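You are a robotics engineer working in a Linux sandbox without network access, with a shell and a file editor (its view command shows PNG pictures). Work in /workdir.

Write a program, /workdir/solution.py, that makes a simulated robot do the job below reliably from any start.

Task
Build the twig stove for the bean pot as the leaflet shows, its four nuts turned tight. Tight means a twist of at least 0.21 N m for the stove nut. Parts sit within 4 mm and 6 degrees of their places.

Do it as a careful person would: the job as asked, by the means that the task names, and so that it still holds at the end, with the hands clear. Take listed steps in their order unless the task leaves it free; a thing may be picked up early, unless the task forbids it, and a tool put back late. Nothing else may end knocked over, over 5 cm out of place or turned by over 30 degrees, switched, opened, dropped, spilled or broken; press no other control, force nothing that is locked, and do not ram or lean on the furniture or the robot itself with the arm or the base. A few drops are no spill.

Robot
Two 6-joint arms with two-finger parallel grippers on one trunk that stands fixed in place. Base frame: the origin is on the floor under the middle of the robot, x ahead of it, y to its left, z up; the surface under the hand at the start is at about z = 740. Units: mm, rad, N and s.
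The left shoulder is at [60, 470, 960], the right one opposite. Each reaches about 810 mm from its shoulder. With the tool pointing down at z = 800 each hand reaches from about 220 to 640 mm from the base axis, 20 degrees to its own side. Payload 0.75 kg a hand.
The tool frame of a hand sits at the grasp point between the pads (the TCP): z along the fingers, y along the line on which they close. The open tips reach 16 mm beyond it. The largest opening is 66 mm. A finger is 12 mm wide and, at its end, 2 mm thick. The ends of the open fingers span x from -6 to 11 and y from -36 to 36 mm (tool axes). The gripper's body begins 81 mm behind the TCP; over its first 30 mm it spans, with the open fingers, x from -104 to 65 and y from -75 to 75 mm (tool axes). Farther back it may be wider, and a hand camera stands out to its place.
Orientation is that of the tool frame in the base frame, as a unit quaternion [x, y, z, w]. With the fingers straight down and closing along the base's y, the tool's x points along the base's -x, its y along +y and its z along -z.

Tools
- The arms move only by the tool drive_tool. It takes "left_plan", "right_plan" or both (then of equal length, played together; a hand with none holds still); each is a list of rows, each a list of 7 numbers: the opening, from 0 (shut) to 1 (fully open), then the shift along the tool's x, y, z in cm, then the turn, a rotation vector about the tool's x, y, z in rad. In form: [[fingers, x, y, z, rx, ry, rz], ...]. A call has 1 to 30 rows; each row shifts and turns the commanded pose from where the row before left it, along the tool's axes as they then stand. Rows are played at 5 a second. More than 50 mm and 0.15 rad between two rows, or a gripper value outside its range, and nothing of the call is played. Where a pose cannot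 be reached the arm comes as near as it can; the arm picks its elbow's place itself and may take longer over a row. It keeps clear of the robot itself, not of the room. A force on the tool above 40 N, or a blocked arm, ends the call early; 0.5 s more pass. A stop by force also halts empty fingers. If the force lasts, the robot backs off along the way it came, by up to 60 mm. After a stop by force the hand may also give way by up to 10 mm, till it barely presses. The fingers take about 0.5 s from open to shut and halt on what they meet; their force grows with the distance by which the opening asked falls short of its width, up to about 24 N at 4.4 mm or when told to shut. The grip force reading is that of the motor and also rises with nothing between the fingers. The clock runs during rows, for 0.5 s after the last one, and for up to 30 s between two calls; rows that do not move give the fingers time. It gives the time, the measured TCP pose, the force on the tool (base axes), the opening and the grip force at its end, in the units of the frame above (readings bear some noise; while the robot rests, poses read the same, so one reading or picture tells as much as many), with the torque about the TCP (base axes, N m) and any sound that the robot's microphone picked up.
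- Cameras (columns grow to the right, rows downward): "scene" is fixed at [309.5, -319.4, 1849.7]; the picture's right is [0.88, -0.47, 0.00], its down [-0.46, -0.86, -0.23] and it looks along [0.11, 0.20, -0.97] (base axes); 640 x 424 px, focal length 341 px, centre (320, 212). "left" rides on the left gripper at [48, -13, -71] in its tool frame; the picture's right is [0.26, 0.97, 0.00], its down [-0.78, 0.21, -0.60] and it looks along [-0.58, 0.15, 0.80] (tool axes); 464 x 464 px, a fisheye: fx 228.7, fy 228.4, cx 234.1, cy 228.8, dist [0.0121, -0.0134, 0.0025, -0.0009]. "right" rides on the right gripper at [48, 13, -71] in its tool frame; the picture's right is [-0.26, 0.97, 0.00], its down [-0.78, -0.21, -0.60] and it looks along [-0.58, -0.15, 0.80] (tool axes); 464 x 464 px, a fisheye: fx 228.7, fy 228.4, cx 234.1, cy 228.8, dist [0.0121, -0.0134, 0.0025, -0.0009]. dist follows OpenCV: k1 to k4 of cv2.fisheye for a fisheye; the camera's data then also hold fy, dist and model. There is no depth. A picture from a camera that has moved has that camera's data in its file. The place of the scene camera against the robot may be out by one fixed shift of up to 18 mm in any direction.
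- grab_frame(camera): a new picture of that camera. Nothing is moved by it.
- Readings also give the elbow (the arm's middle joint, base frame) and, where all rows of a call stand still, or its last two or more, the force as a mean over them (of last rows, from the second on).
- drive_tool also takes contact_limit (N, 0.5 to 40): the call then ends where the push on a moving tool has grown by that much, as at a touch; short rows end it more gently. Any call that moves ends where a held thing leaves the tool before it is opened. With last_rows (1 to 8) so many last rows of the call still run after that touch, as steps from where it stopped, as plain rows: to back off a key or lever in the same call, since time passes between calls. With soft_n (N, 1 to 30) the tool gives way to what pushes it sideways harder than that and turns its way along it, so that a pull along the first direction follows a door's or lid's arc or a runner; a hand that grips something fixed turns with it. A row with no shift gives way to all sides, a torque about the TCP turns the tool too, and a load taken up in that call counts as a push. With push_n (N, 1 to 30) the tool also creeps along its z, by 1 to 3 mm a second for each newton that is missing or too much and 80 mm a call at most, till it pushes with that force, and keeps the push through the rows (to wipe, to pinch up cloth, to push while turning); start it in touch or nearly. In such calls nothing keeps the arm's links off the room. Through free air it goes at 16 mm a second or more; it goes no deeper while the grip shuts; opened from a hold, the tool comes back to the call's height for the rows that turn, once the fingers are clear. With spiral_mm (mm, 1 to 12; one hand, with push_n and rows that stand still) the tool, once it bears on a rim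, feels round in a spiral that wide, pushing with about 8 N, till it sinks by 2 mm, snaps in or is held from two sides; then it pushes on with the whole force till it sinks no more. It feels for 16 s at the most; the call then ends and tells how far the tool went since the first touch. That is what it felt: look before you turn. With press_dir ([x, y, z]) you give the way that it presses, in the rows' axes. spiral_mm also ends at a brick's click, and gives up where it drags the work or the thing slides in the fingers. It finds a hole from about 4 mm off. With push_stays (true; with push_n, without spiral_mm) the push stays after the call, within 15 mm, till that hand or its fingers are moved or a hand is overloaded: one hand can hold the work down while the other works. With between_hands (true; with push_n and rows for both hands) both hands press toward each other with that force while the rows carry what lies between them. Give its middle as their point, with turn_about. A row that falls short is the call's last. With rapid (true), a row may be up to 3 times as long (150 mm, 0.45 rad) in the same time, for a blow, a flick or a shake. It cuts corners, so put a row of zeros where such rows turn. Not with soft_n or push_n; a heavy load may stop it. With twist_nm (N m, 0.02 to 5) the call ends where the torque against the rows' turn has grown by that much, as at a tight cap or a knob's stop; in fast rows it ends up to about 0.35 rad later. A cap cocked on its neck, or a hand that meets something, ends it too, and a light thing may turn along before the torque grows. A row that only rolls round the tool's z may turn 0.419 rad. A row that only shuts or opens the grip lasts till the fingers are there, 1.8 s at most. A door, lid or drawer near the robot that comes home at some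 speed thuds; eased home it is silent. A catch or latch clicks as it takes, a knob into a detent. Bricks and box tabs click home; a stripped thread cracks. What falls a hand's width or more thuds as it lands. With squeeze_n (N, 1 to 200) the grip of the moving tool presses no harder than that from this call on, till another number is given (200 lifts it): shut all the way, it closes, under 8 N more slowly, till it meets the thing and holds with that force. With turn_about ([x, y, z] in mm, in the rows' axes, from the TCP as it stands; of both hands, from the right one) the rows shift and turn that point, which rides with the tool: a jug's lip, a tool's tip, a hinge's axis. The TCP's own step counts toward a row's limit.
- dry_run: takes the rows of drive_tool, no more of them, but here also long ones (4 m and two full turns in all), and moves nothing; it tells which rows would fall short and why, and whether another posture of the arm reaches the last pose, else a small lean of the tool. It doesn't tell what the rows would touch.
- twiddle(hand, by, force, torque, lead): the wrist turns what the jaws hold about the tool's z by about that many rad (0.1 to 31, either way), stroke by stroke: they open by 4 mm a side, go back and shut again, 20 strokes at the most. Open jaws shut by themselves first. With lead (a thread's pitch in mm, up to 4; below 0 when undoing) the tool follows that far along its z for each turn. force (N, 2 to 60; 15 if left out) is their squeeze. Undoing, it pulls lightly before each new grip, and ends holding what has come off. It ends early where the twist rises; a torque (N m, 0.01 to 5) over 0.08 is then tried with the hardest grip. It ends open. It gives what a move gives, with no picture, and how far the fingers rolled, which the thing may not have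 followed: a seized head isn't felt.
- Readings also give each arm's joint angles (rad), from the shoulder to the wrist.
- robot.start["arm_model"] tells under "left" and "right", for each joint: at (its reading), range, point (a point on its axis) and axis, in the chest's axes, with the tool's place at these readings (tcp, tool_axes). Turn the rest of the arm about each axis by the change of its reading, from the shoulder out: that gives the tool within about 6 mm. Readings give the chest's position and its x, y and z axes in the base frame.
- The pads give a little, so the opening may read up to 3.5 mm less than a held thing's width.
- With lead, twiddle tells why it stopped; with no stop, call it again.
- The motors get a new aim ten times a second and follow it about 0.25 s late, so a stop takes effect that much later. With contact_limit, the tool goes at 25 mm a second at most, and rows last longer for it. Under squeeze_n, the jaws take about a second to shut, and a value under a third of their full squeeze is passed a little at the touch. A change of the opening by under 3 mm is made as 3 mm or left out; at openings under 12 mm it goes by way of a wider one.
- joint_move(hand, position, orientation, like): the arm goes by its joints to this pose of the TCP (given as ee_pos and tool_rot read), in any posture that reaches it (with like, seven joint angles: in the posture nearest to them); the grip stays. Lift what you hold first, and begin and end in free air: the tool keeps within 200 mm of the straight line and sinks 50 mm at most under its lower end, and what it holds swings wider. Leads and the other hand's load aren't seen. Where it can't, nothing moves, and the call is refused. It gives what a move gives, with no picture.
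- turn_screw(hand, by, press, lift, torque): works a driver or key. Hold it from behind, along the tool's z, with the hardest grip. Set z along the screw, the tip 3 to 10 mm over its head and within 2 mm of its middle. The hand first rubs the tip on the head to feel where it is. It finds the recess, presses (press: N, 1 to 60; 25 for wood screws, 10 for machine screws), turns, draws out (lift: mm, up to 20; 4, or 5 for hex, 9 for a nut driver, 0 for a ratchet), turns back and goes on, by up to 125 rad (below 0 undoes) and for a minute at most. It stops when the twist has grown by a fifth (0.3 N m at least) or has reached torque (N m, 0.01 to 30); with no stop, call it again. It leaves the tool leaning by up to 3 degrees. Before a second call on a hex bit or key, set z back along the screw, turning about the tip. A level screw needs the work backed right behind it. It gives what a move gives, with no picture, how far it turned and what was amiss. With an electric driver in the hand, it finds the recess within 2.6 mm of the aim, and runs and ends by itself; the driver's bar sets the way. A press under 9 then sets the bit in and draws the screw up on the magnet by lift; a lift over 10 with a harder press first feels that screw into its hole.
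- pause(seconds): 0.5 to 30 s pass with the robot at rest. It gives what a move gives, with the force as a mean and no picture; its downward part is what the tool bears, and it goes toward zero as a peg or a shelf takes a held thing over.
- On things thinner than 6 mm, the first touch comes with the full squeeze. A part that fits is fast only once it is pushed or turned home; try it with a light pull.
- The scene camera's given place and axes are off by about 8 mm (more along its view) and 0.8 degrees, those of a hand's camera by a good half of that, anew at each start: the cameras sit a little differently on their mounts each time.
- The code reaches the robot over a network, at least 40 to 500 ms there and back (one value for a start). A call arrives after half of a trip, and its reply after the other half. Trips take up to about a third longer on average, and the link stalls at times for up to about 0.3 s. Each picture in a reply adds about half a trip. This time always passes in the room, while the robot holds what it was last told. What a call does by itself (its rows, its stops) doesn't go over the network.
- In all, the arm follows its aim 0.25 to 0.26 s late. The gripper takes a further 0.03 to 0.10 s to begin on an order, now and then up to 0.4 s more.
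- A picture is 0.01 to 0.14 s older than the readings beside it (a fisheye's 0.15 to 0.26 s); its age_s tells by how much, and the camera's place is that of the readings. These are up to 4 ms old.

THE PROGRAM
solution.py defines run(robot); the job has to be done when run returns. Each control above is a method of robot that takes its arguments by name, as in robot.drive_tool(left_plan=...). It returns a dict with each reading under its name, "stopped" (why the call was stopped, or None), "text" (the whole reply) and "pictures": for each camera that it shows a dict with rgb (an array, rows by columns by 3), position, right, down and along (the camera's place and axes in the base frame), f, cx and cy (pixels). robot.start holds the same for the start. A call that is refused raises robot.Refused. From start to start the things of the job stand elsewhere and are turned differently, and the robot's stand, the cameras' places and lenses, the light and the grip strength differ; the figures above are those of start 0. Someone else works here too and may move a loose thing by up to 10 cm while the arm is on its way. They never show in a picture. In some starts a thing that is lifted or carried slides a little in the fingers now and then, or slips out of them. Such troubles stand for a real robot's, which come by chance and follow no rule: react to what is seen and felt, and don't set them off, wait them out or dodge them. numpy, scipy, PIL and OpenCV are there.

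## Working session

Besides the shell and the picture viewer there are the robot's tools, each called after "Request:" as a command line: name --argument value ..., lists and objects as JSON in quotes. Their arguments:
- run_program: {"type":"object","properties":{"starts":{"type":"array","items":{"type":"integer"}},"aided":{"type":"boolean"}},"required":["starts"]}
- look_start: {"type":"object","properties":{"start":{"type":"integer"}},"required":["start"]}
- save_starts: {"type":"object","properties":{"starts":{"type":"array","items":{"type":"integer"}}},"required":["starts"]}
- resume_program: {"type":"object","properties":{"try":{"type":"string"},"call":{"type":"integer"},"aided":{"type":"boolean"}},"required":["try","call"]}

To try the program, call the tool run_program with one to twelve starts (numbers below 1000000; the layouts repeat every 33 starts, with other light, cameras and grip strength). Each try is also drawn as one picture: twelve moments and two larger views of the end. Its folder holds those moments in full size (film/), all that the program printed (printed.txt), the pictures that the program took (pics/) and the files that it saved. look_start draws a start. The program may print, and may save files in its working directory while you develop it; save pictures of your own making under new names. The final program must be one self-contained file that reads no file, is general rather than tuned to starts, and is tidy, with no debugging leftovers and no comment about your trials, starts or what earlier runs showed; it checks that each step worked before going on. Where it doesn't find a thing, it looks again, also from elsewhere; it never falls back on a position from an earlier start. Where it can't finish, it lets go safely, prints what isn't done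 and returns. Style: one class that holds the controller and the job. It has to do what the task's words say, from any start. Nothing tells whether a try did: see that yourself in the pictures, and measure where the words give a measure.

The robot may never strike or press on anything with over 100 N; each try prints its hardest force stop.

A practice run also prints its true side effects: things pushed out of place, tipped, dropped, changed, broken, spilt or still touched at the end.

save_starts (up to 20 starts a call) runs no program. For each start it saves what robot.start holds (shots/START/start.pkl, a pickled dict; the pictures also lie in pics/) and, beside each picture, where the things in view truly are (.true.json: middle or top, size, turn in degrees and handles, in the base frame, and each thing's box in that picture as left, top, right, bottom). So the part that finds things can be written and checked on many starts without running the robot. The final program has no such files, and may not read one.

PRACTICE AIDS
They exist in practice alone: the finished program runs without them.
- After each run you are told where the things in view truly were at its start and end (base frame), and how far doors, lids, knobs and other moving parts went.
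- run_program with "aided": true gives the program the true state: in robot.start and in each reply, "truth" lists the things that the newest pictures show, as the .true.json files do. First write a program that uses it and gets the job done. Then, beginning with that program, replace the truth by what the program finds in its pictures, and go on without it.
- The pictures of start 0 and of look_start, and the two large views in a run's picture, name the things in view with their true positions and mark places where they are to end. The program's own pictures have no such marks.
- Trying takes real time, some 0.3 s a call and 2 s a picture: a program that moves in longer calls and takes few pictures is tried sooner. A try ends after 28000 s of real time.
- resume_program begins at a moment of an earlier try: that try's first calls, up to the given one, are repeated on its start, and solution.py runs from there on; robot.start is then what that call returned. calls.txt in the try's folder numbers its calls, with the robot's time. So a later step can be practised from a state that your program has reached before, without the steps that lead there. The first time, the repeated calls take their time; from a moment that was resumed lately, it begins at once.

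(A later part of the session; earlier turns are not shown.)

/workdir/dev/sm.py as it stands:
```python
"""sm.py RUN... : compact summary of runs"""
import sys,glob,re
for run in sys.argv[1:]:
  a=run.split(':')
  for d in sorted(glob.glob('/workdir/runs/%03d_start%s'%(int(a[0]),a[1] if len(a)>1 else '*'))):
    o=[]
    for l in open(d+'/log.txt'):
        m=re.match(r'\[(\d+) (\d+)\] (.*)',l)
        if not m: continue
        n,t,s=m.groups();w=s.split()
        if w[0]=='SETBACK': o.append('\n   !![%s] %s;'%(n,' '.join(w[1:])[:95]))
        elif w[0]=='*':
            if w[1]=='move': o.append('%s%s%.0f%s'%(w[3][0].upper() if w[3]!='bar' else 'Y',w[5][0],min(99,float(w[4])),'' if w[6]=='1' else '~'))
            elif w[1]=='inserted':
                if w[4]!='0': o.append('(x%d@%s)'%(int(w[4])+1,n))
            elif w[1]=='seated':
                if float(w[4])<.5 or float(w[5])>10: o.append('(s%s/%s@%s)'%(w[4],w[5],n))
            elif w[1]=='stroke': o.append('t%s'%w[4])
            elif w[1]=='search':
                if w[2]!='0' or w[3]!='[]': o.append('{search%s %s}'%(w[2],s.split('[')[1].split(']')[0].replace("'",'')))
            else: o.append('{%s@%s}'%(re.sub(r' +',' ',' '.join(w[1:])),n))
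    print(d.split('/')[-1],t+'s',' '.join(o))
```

```bash
cd /workdir/dev; ls; wc -l src/*.py; python sm.py 49
```

```text
__pycache__
an.py
arms10_11.pkl
arms10_2.pkl
arms10_29.pkl
b0.py
b1.pkl
b1.py
build.sh
c1.py
common.py
dv.py
ed.py
ex.py
f1.py
f2.py
geo.py
k1.py
lg.py
lib.py
m1.py
m2.py
m3.py
mv.py
old
pk.py
q1.py
q10.py
q11.py
q12.py
q13.py
q14.py
q15.py
q16.py
q17.py
q18.py
q19.py
q2.py
q20.py
q21.py
q3.py
q4.py
q5.py
q6.py
q7.py
q8.py
q9.py
s1.py
s2.py
sm.py
src
st.py
stub_part.py
t0.py
t1.py
v.py
z.py
   115 src/a_head.py
   199 src/b_shape.py
   149 src/c_parts.py
   278 src/d_vision.py
   125 src/d_wsearch.py
   224 src/e_arm.py
    59 src/f_calib.py
   259 src/g_robot.py
    92 src/h_find.py
   126 src/h_plan.py
   219 src/i_handle.py
   149 src/j_job.py
  1994 total
049_start34 286s {calibrated 38 [ 6 6 16]@37} {search0 pot rest} {search1 } Yr4~ 
   !![54] the twig bar can't be put down as it is held; 
   !![56] stopped in row 9 (right hand): the held thing left the tool; the commanded pose is now the meas; {found twig bar 0.31 740.0 [ -3.9 -10.3 -2.4 3.4 0.2 -2.5]@64} Yr1~ 
   !![70] the fingers did not get the twig bar; {base 0.64 7414.31 [-0.3 0.1 -0. 0.2 0.2 -0.1]@79} {found twig bar 0.41 548.0 [-7.4 4.6 -1.4 13.9 3.5 -3.7]@85} Yr5~ 
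   !![93] the twig bar can't be put down as it is held; 
   !![96] the twig bar can't be put down as it is held; 
   !![98] stopped in row 5 (right hand): the held thing left the tool; the commanded pose is now the meas; Pl2 
   !![112] stopped in row 5 (left hand): the held thing left the tool; the commanded pose is now the measu; {found ash pan 0.33 1875.26 [ 5. -9.3 19.5 2. 0.4 6.1]@120} Pl2 
   !![122] the ash pan is not where it was;
049_start35 698s {calibrated 38 [4 5 6]@38} Nl4~ Rr0~ Rr0~ {draw [-85.9 -0. -0. ] 1.32 right@113} {base 0.65 6734.08 [ 0.3 -1.3 1.4 0.2 -0.2 -0.6]@136} Pl2 Gl2 Br0 (x3@234) Br1 Bl99~ 
   !![260] no hand can take the fire brick to its place; {base 0.58 5319.12 [-0.7 0.5 -1.3 0. 0.2 0. ]@267} {found fire brick 0.81 679.71 [ 0.1 0.5 0.6 -0. -0.1 0.6]@271} Bl99~ 
   !![271] no hand can take the fire brick to its place; {base 0.62 4870.48 [ 0. 1.1 0.4 -0.1 0.2 0.1]@278} {found fire brick 0.77 807.03 [ 0.6 -1.9 1.9 -0.5 -0.5 -0.3]@282} Bl99~ 
   !![282] no hand can take the fire brick to its place; {base 0.6 4844.7 [ 0.2 0. -0.1 -0.1 -0.1 0. ]@289} {found fire brick 0.79 798.71 [0.1 0.1 0.1 0.1 0. 0. ]@293} Bl99~ 
   !![293] no hand can take the fire brick to its place; {base 0.62 4830.56 [-0.1 -0.9 0.4 0.2 -0. -0.2]@300} {found fire brick 0.71 736.8 [-0. 0.3 -1. -0.1 -0.1 0.1]@304} Bl99~ 
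   !![304] no hand can take the fire brick to its place; {base 0.57 5160.71 [-0. 0. -0.7 -0.5 -0.1 -0. ]@311} {found fire brick 0.77 804.02 [-0.8 -0.4 0.9 -0. 0.6 -0.1]@315} Bl99~ 
   !![315] no hand can take the fire brick to its place; {base 0.56 5530.12 [ 0.2 0.1 -0.4 0.4 0.2 0. ]@323} {found fire brick 0.73 685.69 [-0.2 0.9 -1.3 0.3 -0.7 0.2]@328} Bl99~ 
   !![328] no hand can take the fire brick to its place; {base 0.56 5252.88 [ 0. -0.1 0.6 -0. -0.1 0. ]@336} {found fire brick 0.74 800.52 [ 0.2 -0.4 1.2 0.2 0.9 0.1]@341} Bl99~ 
   !![341] no hand can take the fire brick to its place;
049_start37 782s {calibrated 38 [ 9 14 17]@38} {search0 pot rest} {search1 } Pl4~ Pr1 Gr0 Br0 Br0 
   !![154] stopped in row 7 (right hand): the held thing left the tool; the commanded pose is now the meas; {found fire brick 0.4 828.6 [ -3.5 2.6 -15.1 -0.3 1.2 -0.1]@162} Br0 Br0 Wr2 Wr2 
   !![245] the stove wall can't be put down as it is held; Wr2 
   !![250] the stove wall is not where it was; {found stove wall 0.0 0.0 [-0.2 1.8 0. 2.1 0.3 -0. ]@253} {search0 stove wall} {search1 } Wr2 
   !![266] the stove wall can't be put down as it is held; Wr2 (s0.53/26.17@316) 
   !![316] the stove wall is not where it was put; {base 0.52 4199.99 [-0.5 -0.1 -0. 0.1 0.1 0.1]@323} {found stove wall 0.63 922.16 [-0.1 -1.6 11. -0. -0.5 -0.1]@327} Wr2 
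   !![377] stopped in row 20 (right hand): the held thing left the tool; the commanded pose is now the mea; {base 0.51 4459.68 [ 0.6 0.2 0.7 0.1 -0.2 0.1]@385} {found stove wall 0.6 739.95 [ 3.5 -0.7 -13.3 0.6 -0.6 -5.2]@391} Wr3 
   !![397] the fingers did not get the stove wall; {found stove wall 0.33 824.96 [ 37.3 -0. 6. 4.1 -45.6 -11.1]@405} Wr3 
   !![412] the stove wall can't be put down as it is held;
049_start42 1102s {calibrated 36 [ 3 5 31]@37} Nl5~ Nl6~ {draw [-85.67 -0. -0. ] 0.06 right@77} {base 0.61 6742.25 [ 1.8 -5.1 0. -0.2 -0.1 -3.1]@101} Pl5~ Pr1 Gr4 Br0 Br0 Br1 Wr2 (s0.6/16.56@281) Wr2 (x5@360) (s0.58/56.3@363) 
   !![363] the stove wall is not where it was put; {base 0.55 4281.7 [-0.3 0.9 0.4 0.4 0.1 0.3]@370} {found stove wall 0.67 703.88 [-5.6 1.8 -4.5 -0.6 -0.6 -0.3]@374} Wr3 
   !![436] the stove wall does not go into its place; {base 0.56 4179.38 [-0.1 0.5 0.1 0.1 -0.3 -0.1]@444} 
   !![486] stopped in row 9 (right hand): the held thing left the tool; the commanded pose is now the meas; {base 0.56 4051.93 [ 0.2 -0.5 -0.6 0.1 0.1 -0.2]@494} {found stove wall 0.33 1063.44 [13.6 26.4 -3.3 7.1 -7.3 -0.1]@498} Wr3 
   !![500] the stove wall is not where it was; {found stove wall 0.46 777.86 [ -3.3 -2.4 -16.2 2.9 1.5 -1.8]@507} Wr3 
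   !![512] the fingers did not get the stove wall; {found stove wall 0.38 937.62 [-3.2 1.8 10. 2.4 1.1 0.1]@520} Wr5~ 
   !![522] the stove wall is not where it was; {found stove wall 0.53 883.31 [ -8.7 -14.7 4.8 -8.4 -0.9 -0.4]@529} Wr4 
   !![536] the stove wall can't be put down as it is held; 
   !![592] the stove wall does not go into its place;
049_start43 637s {calibrated 38 [ 2 3 31]@39} Rr0~ Rr0~ {draw [-62.2 -0. -0. ] 0.32 right@91} {base 0.66 7127.7 [-2.2 5. -0.3 -0.3 -0.1 2.8]@114} Pl2 Gr0 Br0 Br0 Br0 Wr2 Wr2 Wr2 Fr0 Tl1
049_start51 580s {calibrated 39 [3 3 4]@43} Rr1~ Pl1 Gl1 Br0 Br0 Br0 Wr2 Wr2 (s0.9/16.42@249) Wr3 (x3@292) (s0.91/49.5@295) 
   !![295] the stove wall is not where it was put; {base 0.59 3785.54 [-1.3 0.5 -0.7 -0.2 0.4 -0.2]@302} {found stove wall 0.7 725.96 [ 0.5 -0.4 -1.1 -0.6 -0.2 0. ]@307} Fr0 Tl1
049_start61 621s {calibrated 37 [ 4 6 14]@38} Nl5~ Rr0~ {draw [-85.88 -0. -0. ] 1.57 left@85} {base 0.53 6798.35 [ 1.3 -18.5 0.4 0.2 -0. -8.4]@109} 
   !![109] the base is still too far off; {draw [-24.82 -0. -0. ] 0.85 left@112} {base 0.61 7420.31 [ 1.4 2.9 -0. -0.2 -0. 1.2]@131} Pl1 Gl1 Br1 Br5~ Bl1 (s0.71/17.99@257) Bl99~ 
   !![257] no hand can take the fire brick to its place; {found fire brick 0.72 685.46 [ 0.4 1.4 4.4 0.2 -0.9 -0.1]@265} Bl99~ 
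   !![265] no hand can take the fire brick to its place; {found fire brick 0.7 718.6 [-0.7 -0.5 -1.1 -0.1 0.9 0. ]@272} Bl99~ 
   !![272] no hand can take the fire brick to its place; {found fire brick 0.63 776.95 [ 0.9 1. 2.2 0.3 -0.6 -0.4]@279} Bl99~ 
   !![279] no hand can take the fire brick to its place; {found fire brick 0.78 709.28 [-0.7 -0.8 -2.9 -0.3 0.3 -0. ]@286} Bl99~ 
   !![286] no hand can take the fire brick to its place; {found fire brick 0.73 684.03 [-0.5 0.7 2.1 0.6 0. 0.3]@293} Bl99~ 
   !![293] no hand can take the fire brick to its place; {found fire brick 0.66 769.32 [ 0.1 -0.3 0. -0.5 0.2 -0.3]@300} Bl99~ 
   !![300] no hand can take the fire brick to its place;
```

```bash
cd /workdir/dev; cat src/a_head.py src/b_shape.py src/c_parts.py
```

```text
"""Builds the twig stove with two arms, guided by the hand cameras.

Lengths are in mm and angles in rad. A pose is a 4 x 4 matrix that takes points of a frame into
its parent's; a small change of pose is six numbers, a shift and a rotation vector.
"""
import itertools
from functools import cached_property

import cv2
import numpy as np
from scipy.linalg import block_diag
from scipy.optimize import linear_sum_assignment
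from scipy.spatial.transform import Rotation

cv2.setNumThreads(1)

DEG = np.pi / 180
X, Y, Z = np.eye(3)
DOWN = np.diag([-1.0, 1, -1])


# ------------------------------------------------------------------------------------- poses

def pose(place=(0, 0, 0), turn=None):
    result = np.eye(4)
    result[:3, 3] = place
    if turn is not None:
        result[:3, :3] = turn
    return result


def poses(places, turns):
    result = np.tile(np.eye(4), (len(places), 1, 1))
    result[:, :3, 3], result[:, :3, :3] = places, turns
    return result


def rotation(vector):
    return cv2.Rodrigues(np.asarray(vector, float))[0]


def rotation_vector(matrix):
    return Rotation.from_matrix(matrix[:3, :3]).as_rotvec()


def turned(vector):
    return pose(turn=rotation(vector))


def inverse(frame):
    return pose(-frame[:3, :3].T @ frame[:3, 3], frame[:3, :3].T)


def carry(frame, points):
    return np.asarray(points) @ frame[:3, :3].T + frame[:3, 3]


def carry_all(frames, points):
    return points @ frames[:, :3, :3].transpose(0, 2, 1) + frames[:, None, :3, 3]


def from_change(change):
    return pose(change[:3], rotation(change[3:]))


def to_change(frame):
    return np.r_[frame[:3, 3], rotation_vector(frame)]


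def raised(frame, height, up=Z):
    return pose(height * up) @ frame


def upright(frame, height):
    """The frame set level at this height."""
    return pose((*frame[:2, 3], height), rotation(Z * np.arctan2(frame[1, 0], frame[0, 0])))


def spins(count):
    """So many evenly spread turns about the z axis."""
    return np.array([turned(Z * 2 * np.pi * index / count) for index in range(count)])


def grid(x0, x1, y0, y1, step):
    return np.array([(x, y, 0) for x in np.arange(x0, x1 + 1, step) for y in np.arange(y0, y1 + 1, step)], float)


def between(start, end, shares):
    """Poses on the straight way from one pose to another."""
    twist = rotation_vector(end @ inverse(start))
    return np.array([pose(start[:3, 3] + share * (end - start)[:3, 3], rotation(share * twist) @ start[:3, :3])
                     for share in shares])


def norm(vectors):
    return np.linalg.norm(vectors, axis=-1)


def unit(vectors):
    return vectors / (norm(vectors)[..., None] + 1e-12)


def adjoint(frame):
    """Takes a small change of pose from a frame into its parent."""
    result = np.kron(np.eye(2), frame[:3, :3])
    result[:3, 3:] = np.cross(frame[:3, 3], frame[:3, :3].T).T
    return result


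def doubt(shift, turn, about=None):
    """Covariance of a pose; shift (mm) and turn (degrees) are deviations in the frame `about`."""
    spread = np.diag(np.r_[np.ones(3) * shift, np.ones(3) * turn * DEG] ** 2)
    return spread if about is None else adjoint(about) @ spread @ adjoint(about).T
def show(frame): return (to_change(frame) / [1, 1, 1, DEG, DEG, DEG]).round(1) #DEV

# ------------------------------------------------------------------------------------ shapes

class Shape:
    """A solid of boxes (x0, x1, y0, y1, z0, z1) and rods (x, y, radius, z0, z1), less bores.

    Bores are given like rods. Rings (centre, axis, radius) are further outlines on its faces.
    Between the two heights `rounded` it shows no edges; if `chamfered`, only its silhouette counts close by.
    """

    def __init__(self, boxes=(), rods=(), bores=(), rings=(), rounded=(0, 0), chamfered=False, step=2.5):
        boxes = np.sort(np.array(boxes, float).reshape(-1, 3, 2))
        self.low, self.high = boxes[..., 0], boxes[..., 1]
        self.rods = np.array(rods, float).reshape(-1, 5)
        self.bores = np.array(bores, float).reshape(-1, 5)
        self.rings, self.rounded, self.chamfered, self.step = rings, rounded, chamfered, step
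        corners = [self.low, self.high]
        for x, y, radius, z0, z1 in self.rods:
            corners.append([[x - radius, y - radius, z0], [x + radius, y + radius, z1]])
        corners = np.vstack(corners)
        self.bounds = np.array([corners.min(0), corners.max(0)])
        self.middle = self.bounds.mean(0)
        self.radius = norm(self.bounds[1] - self.middle)

    @staticmethod
    def _rod_distance(points, rods):
        across = np.hypot(points[:, None, 0] - rods[:, 0], points[:, None, 1] - rods[:, 1]) - rods[:, 2]
        along = np.maximum(rods[:, 3] - points[:, None, 2], points[:, None, 2] - rods[:, 4])
        outside = np.hypot(np.maximum(across, 0), np.maximum(along, 0))
        return (outside + np.minimum(np.maximum(across, along), 0)).min(1, initial=1e6)

    def distance(self, points):
        """Distance of each point from the surface, below zero inside."""
        beyond = np.maximum(self.low - points[:, None], points[:, None] - self.high)
        boxes = norm(np.maximum(beyond, 0)) + np.minimum(beyond.max(2), 0)
        solid = np.minimum(boxes.min(1, initial=1e6), self._rod_distance(points, self.rods))
        return np.maximum(solid, -self._rod_distance(points, self.bores))

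    def _line(self, start, end):
        count = max(1, round(norm(end - start) / self.step))
        share = (np.arange(count)[:, None] + 0.5) / count
        return start + share * (end - start), np.tile((end - start) / count, (count, 1))

    def _circle(self, centre, axis, radius):
        count = max(12, round(2 * np.pi * radius / self.step))
        angle = np.arange(count)[:, None] * 2 * np.pi / count
        first = np.roll(axis, 1)
        outward = np.cos(angle) * first + np.sin(angle) * np.cross(axis, first)
        return centre + radius * outward, np.cross(axis, outward) * 2 * np.pi * radius / count, outward

    @cached_property
    def creases(self):
        """Points on the solid's edges, each with the short piece of edge that it stands for."""
        pieces = []
        for low, high in zip(self.low, self.high):
            for axis, first, second in itertools.product(range(3), (0, 1), (0, 1)):
                start = np.where(np.roll([0, first, second], axis), high, low)
                end = np.where(np.roll([1, first, second], axis), high, low)
                points, runs = self._line(start, end)
                pieces.append((points, runs, np.tile(np.roll(Y, axis), (len(points), 1))))
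        for x, y, radius, *heights in np.vstack([self.rods, self.bores]):
            pieces += [self._circle(np.array([x, y, z]), Z, radius) for z in heights]
        points, runs, first = (np.vstack(column) for column in zip(*pieces))
        second = np.cross(unit(runs), first)
        filled = sum(self.distance(points + a * first + b * second) < 0
                     for a, b in itertools.product((-0.2, 0.2), repeat=2))
        rings = [self._circle(np.array(centre, float), axis, radius) for centre, axis, radius in self.rings]
        return (np.vstack([points[filled % 2 == 1]] + [ring[0] for ring in rings]),
                np.vstack([runs[filled % 2 == 1]] + [ring[1] for ring in rings]))

    def outline(self, eye):
        """The edges, and the flanks of the rods as seen from this point."""
        pieces = [self.creases]
        for x, y, radius, z0, z1 in self.rods:
            away = np.hypot(eye[0] - x, eye[1] - y)
            if away > 1.2 * radius:
                for side in (-1, 1):
                    angle = np.arctan2(eye[1] - y, eye[0] - x) + side * np.arccos(radius / away)
                    foot = np.array([x + radius * np.cos(angle), y + radius * np.sin(angle), 0])
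                    pieces.append(self._line(foot + z0 * Z, foot + z1 * Z))
        points, runs = (np.vstack(column) for column in zip(*pieces))
        sharp = (points[:, 2] <= self.rounded[0]) | (points[:, 2] >= self.rounded[1])
        if self.chamfered and norm(eye) < 165:
            sharp &= self.distance(points + unit(points - eye)) > -0.01
        return points[sharp], runs[sharp]

    @cached_property
    def balls(self):
        """Balls (x, y, z, radius) of no size along the edges, which stand for the solid on a move."""
        points = self.creases[0]
        points = points[np.unique(np.round(points / 7), axis=0, return_index=True)[1]]
        return np.c_[points, np.zeros(len(points))]

    @staticmethod
    def _through_circles(points, ways, rods):
        dx, dy = points[:, :1] - rods[:, 0], points[:, 1:2] - rods[:, 1]
        square = ways[:, :1] ** 2 + ways[:, 1:2] ** 2
        nearest = -(dx * ways[:, :1] + dy * ways[:, 1:2]) / square
        half = np.sqrt(np.maximum(nearest ** 2 - (dx * dx + dy * dy - rods[:, 2] ** 2) / square, 0))
        return nearest - half, nearest + half

    @staticmethod
    def _through_slabs(points, ways, low, high):
        enter, leave = 0.0, np.inf
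        for axis in range(points.shape[1]):
            first = (low[:, axis] - points[:, axis, None]) / ways[:, axis, None]
            second = (high[:, axis] - points[:, axis, None]) / ways[:, axis, None]
            enter = np.maximum(enter, np.minimum(first, second))
            leave = np.minimum(leave, np.maximum(first, second))
        return enter, leave

    def hides(self, points, eye, margin=-0.05):
        """Which points the solid, grown by the margin, hides from the eye."""
        ways = unit(eye - points) + 1e-9
        enter, leave = self._through_slabs(points, ways, self.bounds[:1] - margin, self.bounds[1:] + margin)
        hidden = (enter < leave)[:, 0]
        if not hidden.any():
            return hidden
        points, ways = points[hidden], ways[hidden]
        rods = self.rods + margin * np.array([0, 0, 1, -1, 1])
        box_in, box_out = self._through_slabs(points, ways, self.low - margin, self.high + margin)
        end_in, end_out = self._through_slabs(points[:, 2:], ways[:, 2:], rods[:, 3:4], rods[:, 4:])
        rod_in, rod_out = self._through_circles(points, ways, rods)
        enter = np.hstack([box_in, np.maximum(end_in, rod_in)])
        leave = np.hstack([box_out, np.minimum(end_out, rod_out)])
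        struck = (enter < leave) & (enter < norm(eye - points)[:, None])
        for bore in self.bores - margin * np.array([0, 0, 1, 0, 0]):
            bore_in, bore_out = self._through_circles(points, ways, bore[None])
            struck &= (enter < bore_in) | (leave > bore_out)
        hidden[hidden] = struck.any(1)
        return hidden


class Thing:
    """A shape at a pose. A part of the stove also has a kind."""

    def __init__(self, shape, frame, kind=None):
        self.shape, self.pose, self.kind, self.fitted = shape, frame, kind, False

    @property
    def middle(self):
        return carry(self.pose, self.shape.middle)


class Place:
    """Where a part can be put: a pose on the base, the top or the board.

    entry: the height over it at which the part begins to be guided
    fall: the height over it at which the part is let go
    onward: the effort of getting the part from here to its seat
    """

    def __init__(self, host, frame, entry=0.0, fall=0.0, onward=np.inf):
        self.host, self.frame, self.entry, self.fall, self.onward = host, frame, entry, fall, onward

    @property
    def pose(self):
        return self.host.pose @ self.frame

    @property
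    def up(self):
        return self.host.pose[:3, 2]

    def over(self, frames, height):
        return raised(frames, height, self.up)

    def has(self, part):
        """Whether the part sits here; a nut may still be up on its stud."""
        seen = inverse(self.pose) @ part.pose
        askew = min(norm(rotation_vector(seen @ fold)) for fold in part.kind.folds)
        return (norm(seen[:2, 3]) < 3.5 and -3.5 < seen[2, 3] < max(3.5, 1.2 * self.fall)
                and askew < (12 if part.kind.round else 4) * DEG)


def screened(points, eye, things):
    """Which of the points the things hide from the eye."""
    hidden = np.zeros(len(points), bool)
    for thing in things:
        back = inverse(thing.pose)
        hidden |= thing.shape.hides(carry(back, points), carry(back, eye), 0.7)
    return hidden


def clearance(frames, balls, things, most=30.0):
    """For each frame, the least gap between the things and the balls that ride in that frame."""
    centres = carry_all(frames, balls[:, :3])
    radii = np.broadcast_to(balls[:, 3], centres.shape[:2])
    gaps = np.full(radii.shape, most)
    for thing in things:
        near = norm(centres - thing.middle) < thing.shape.radius + radii + gaps
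        local = carry(inverse(thing.pose), centres[near])
        close = norm(local - np.clip(local, *thing.shape.bounds)) <= np.maximum(radii[near] + gaps[near], 0)
        near[near] = close
        gaps[near] = np.minimum(gaps[near], thing.shape.distance(local[close]) - radii[near])
    return gaps.min(1)


def gap_at(point, things):
    return min(thing.shape.distance(carry(inverse(thing.pose), [point]))[0] for thing in things)

# ------------------------------------------------------------------------------------- parts

def mirrored(boxes):
    """The boxes and their mirror images to the left and right."""
    return [(x0, x1, side * y0, side * y1, z0, z1) for x0, x1, y0, y1, z0, z1 in boxes for side in SIDES]


def all_round(boxes):
    """The boxes and their copies on the other three sides of a square."""
    result = list(boxes)
    for _ in range(3):
        boxes = [(-y0, -y1, x0, x1, z0, z1) for x0, x1, y0, y1, z0, z1 in boxes]
        result += boxes
    return result


SIDES = (-1, 1)
TABLE, BOARD_TOP = 740.0, 752.0
STUDS = [(75 * x, 75 * y) for x in SIDES for y in SIDES]
REST_HOLES = [(61, 0), (0, 61), (-61, 0), (0, -61)]
VENTS = [((14.5 * index, 1.5 * side, 89), Y, 2.7) for index in range(-3, 4) for side in SIDES]

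BRICK_RACKS, WALL_RACKS = (-130, -178, -226), (-273, -313, -353, -393)
STRIP_HOLES = (-135, -185, -235, -285, -339, -381)

SLAB_AND_STRIP = [(-160, 160, -425, 425, -12, 0), (-100, -70, -401, -115, 0, 16)]
BOARD = Shape(
    SLAB_AND_STRIP
    + [(30, 120, y + 2 * side, y + 6.5 * side, 0, 20) for y in WALL_RACKS for side in SIDES]
    + [(50, 110, y + 11 * side, y + 16 * side, 0, 18) for y in BRICK_RACKS for side in SIDES],
    bores=[(-85, y, 4.5, 0.3, 16) for y in STRIP_HOLES])
BASE = Shape(
    [(-134.3, 87, -87.2, 87.2, 10.5, 20.1), (69.5, 72, -47, 47, 20, 30.2)]
    + mirrored([(-47, 47, 69.5, 72, 20, 30.2), (46, 72, 44.4, 47, 20, 30.2),
                (44.4, 47, 46, 72, 20, 30.2), (-47, -44.4, 46, 72, 20, 30.2)])
    + all_round([(46, 48.5, -48.5, 48.5, 20, 30.2), (68.2, 82, 68.2, 82, 20, 120)]
                + mirrored([(60.5, 75, 69.5, 72.6, 20, 119), (60.5, 75, 77.5, 80.5, 20, 119)])),
    [(x, y, 3, 120, 139) for x, y in STUDS] + [(-113.2, 21 * side, 9, 20, 33.8) for side in SIDES],
    [(-113.2, 21 * side, 4.5, 20.1, 33.8) for side in SIDES])
PAN = Shape([(-44, 44, -44, 44, 0, 2)] + all_round([(42, 44, -44, 44, 0, 22)]))
GRATE = Shape([(-44, 44, 13.33 * index - 4, 13.33 * index + 4, 8, 13.2) for index in range(-3, 4)]
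              + [(33 * side, 44 * side, -44, 44, 8, 13.2) for side in SIDES] + [(-17.7, 17.7, -3.6, 3.6, 13, 29)]
              + all_round([(33, 40, 33, 40, 0, 8)]))
BRICK = Shape([(-43, 43, -9, 9, 0, 86)])
WALL = Shape([(-67, 67, -1.5, 1.5, 0, 99)], rings=VENTS)
FRONT = Shape([(-67, 67, -1.5, 1.5, 0, 31), (-67, 67, -1.5, 1.5, 79.3, 99)]
              + [(34 * side, 67 * side, -1.5, 1.5, 0, 99) for side in SIDES], rings=VENTS)
TOP = Shape([(-87, 87, -87, 87, 0, 3)], [(0, 0, 42.1, 3, 19)],
            [(0, 0, 39, 0, 19)] + [(x, y, 4.5, 0, 3) for x, y in STUDS] + [(x, y, 4.8, 0, 3) for x, y in REST_HOLES])
NUT = Shape(rods=[(0, 0, 8, 0, 3.8), (0, 0, 13.8, 3.8, 15)], bores=[(0, 0, 3.7, 0, 15)], step=0.8)
REST = Shape(rods=[(0, 0, 3.6, 0, 13), (0, 0, 9.5, 13, 41), (0, 0, 7.2, 41, 45)], rounded=(40.9, 44.9), step=0.8)
BAR = Shape([(-28.7, 28.7, -5.9, 5.9, 23.8, 36)], [(21 * side, 0, 3.5, 0, 23.8) for side in SIDES],
            chamfered=True, step=1)
STOVE = Shape([(-135, 87, -87, 87, 0, 20), (-122, -104, -30, 30, 0, 34), (-89, 89, -89, 89, 0, 155)])
RACKED_BOXES = ([(37, 123, y - 9, y + 9, 0, 86) for y in BRICK_RACKS]
                + [(8, 142, y - 1.5, y + 1.5, 0, 99) for y in WALL_RACKS])
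RACKED = Shape(RACKED_BOXES)
LAID_BOARD = Shape(SLAB_AND_STRIP + RACKED_BOXES + [(-27, 147, 241, 415, 10, 13)])
LEAFLET = Shape([(180 + 45 * step, 650, -40, 540, -12, 35 + 42 * step) for step in range(5)])
WALL_AND_SILL = Shape([(-300, 1000, -700, -615, 0, 1800), (-300, 1000, -700, -545, 1140, 1240)])
TABLE_TOP = Shape([(180, 1000, -900, 900, TABLE - 40, TABLE)])
STAND = Shape([(-200, 183, -650, 650, 700, 836)], [(60, 470 * side, 70, 836, 1000) for side in SIDES])
GRIPPER = Shape([(-25, 25, -78, 78, -100, -72), (25, 68, -30, 30, -95, -64), (-112, 0, -27, 27, -135, -94),
                 (-30, 30, -30, 30, -235, -100)])
PINCH = np.array([4.0, 0, 11])


def at(x, y, z, heading=0):
    return pose((x, y, z), rotation(Z * heading * DEG))


class Kind:
    """What all parts of one sort have in common.

    folds: in how many turns about its z axis the part is the same; None if it is round
    seats: its places on the base; those of the nuts and the rests are on the top
    racks: the places on the board that are made for it
    leans: the turns (degrees) by which it may be tipped when it lies about
    poises: the leans (degrees) in which it may be laid down on the way
    pinches: where to take it, the best first: frames along whose y axis the fingers close, each with the width there
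    tilts: by how many degrees the hand may lean, about the line on which the fingers close
    gape: the room to leave at each finger
    entry, fall: those of its seats
    weight: in N, where it is enough to make the arm sag
    """

    def __init__(self, name, shape, folds, seats, racks, leans, poises, pinches, tilts, gape, entry, fall=0, weight=0):
        self.name, self.shape, self.seats, self.racks = name, shape, seats, racks
        self.gape, self.entry, self.fall, self.weight = gape, entry, fall, weight
        self.round, self.small = folds is None, shape.radius < 50
        self.folds = spins(folds or 20)
        self.stances = [stance for lean in [0 * X, *leans] for stance in self._stances(lean, 24 if self.small else 48)]
        self.poises = [stance for lean in poises for stance in self._stances(lean * X, 8 if self.small else 12)]
        self.grips, self.widths, self.strains = map(np.array, zip(*[
            (pinch @ pose(turn=rotation(Y * tilt * DEG) @ DOWN) @ pose(-PINCH), width, 0.2 * rank)
            for rank, group in enumerate(pinches) for pinch, width in group
            for tilt in sorted({side * tilt for tilt in tilts for side in SIDES})]))

    def squared(self, frame):
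        """The same pose; a round part's is turned about its axis so that its y axis is level."""
        return frame @ turned(Z * np.arctan2(frame[2, 1], frame[2, 0])) if self.round else frame

    def flat(self, frame):
        """The pose, tipped about the part's middle so that it stands or lies flat."""
        up = frame[2, :3]
        axes = np.array([Z, unit(up * [1, 1, 0])]) if self.round else np.eye(3)
        nearest = max([*axes, *-axes], key=lambda axis: axis @ up)
        return frame @ pose(self.shape.middle) @ turned(np.cross(nearest, up)) @ pose(-self.shape.middle)

    def _stances(self, lean, headings):
        """The part, tipped like this, with its middle over the origin and its foot on the ground, in all headings."""
        frame = turned(lean * DEG) @ pose(-self.shape.middle)
        frames = spins(headings) @ raised(frame, -carry(frame, self.shape.creases[0])[:, 2].min())
        return frames if norm(lean) % 180 else frames[:len(frames) // len(self.folds)]


ALL_TILTS = range(0, 151, 10)
PANS = Kind("ash pan", PAN, 4, [at(0, 0, 20)], [at(95, 165, 0)], [], [0],
            [[(at(x, 43, 17, heading), 2) for x in {off, -off} for heading in (0, 180)] for off in (0, 12, 24)],
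            range(0, 49, 6), gape=10, entry=10.2, fall=1)
GRATES = Kind("fire grate", GRATE, 2, [at(0, 0, 34)], [at(-30, 165, 0)], [12 * X, 12 * Y], [0],
              [[(at(0, 0, 22.5), 7.2)], [(at(9 * side, 0, 22.5), 7.2) for side in SIDES], [(at(0, 0, 22.5, 90), 35.4)]],
              range(0, 49, 4), gape=11, entry=8)
BRICKS = Kind("fire brick", BRICK, 2, [at(59, 0, 20, 90), at(0, 59, 20), at(0, -59, 20)],
              [at(80, y, 0) for y in BRICK_RACKS], [90 * X], [0],
              [[(at(0, 0, 74), 18)], [(at(14 * side, 0, 74), 18) for side in SIDES]], range(0, 55, 6),
              gape=7, entry=10.2)
EDGE_PINCHES = [[(at(x, 0, 89), 3) for x in {off, -off}] for off in (0, 15, 30)]
WALLS = Kind("stove wall", WALL, 2, [at(75, 0, 20, 90), at(0, 75, 20), at(0, -75, 20)],
             [at(75, y, 0) for y in WALL_RACKS[1:]], [90 * X], [], EDGE_PINCHES, range(0, 55, 6),
             gape=8, entry=99, fall=3)
FRONTS = Kind("stove front", FRONT, 2, [at(-75, 0, 20, 90)], [at(75, WALL_RACKS[0], 0)], [90 * X], [],
              EDGE_PINCHES, range(0, 55, 6), gape=8, entry=99, fall=3)
TOPS = Kind("stove top", TOP, 4, [at(0, 0, 120)], [at(60, 328, 10)], [], [0],
            [[(at(0, 0, 0, around) @ at(0, 40.5, 11.5, heading), 3.3)
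              for around in (0, 30, 60) for heading in (0, 180)]], range(0, 41, 8), gape=9, entry=19, weight=7)
NUTS = Kind("stove nut", NUT, None, [at(x, y, 3) for x, y in STUDS], [], [22 * X, 45 * X, 68 * X, 90 * X, 180 * X],
            [0, 90], [[(at(0, 0, 11), 27)]], ALL_TILTS, gape=9, entry=16, fall=8)
RESTS = Kind("pot rest", REST, None, [at(x, y, -10) for x, y in REST_HOLES],
             [at(-85, y, 3) for y in STRIP_HOLES[:4]], [70 * X, 90 * X, 180 * X], [90],
             [[(at(0, 0, 33), 19)]], ALL_TILTS, gape=10, entry=13, fall=1)
BARS = Kind("twig bar", BAR, 2, [at(-113.2, 0, 20, 90)], [at(-85, np.mean(STRIP_HOLES[4:]), 0, 90)],
            [17 * Y, 65 * X, 90 * X, 115 * X, 180 * X], [90],
            [[(at(0, 0, 31), 11.8)] + [(at(0, 0, 30) @ turned(90 * side * DEG * X), 12.2) for side in SIDES],
             [(at(0, 0, 31, 90), 57.4)]], ALL_TILTS, gape=10, entry=13.8, fall=1)
SOCKET_GRIPS = np.array([at(-113.2, 21 * side, 28, heading) @ pose(turn=rotation(Y * tilt * DEG) @ DOWN) @ pose(-PINCH)
                         for side in SIDES for heading in (90, -90) for tilt in range(-30, 31, 10)])
STEPS = [PANS, GRATES, BRICKS, WALLS, FRONTS, TOPS, NUTS, RESTS, BARS]
```

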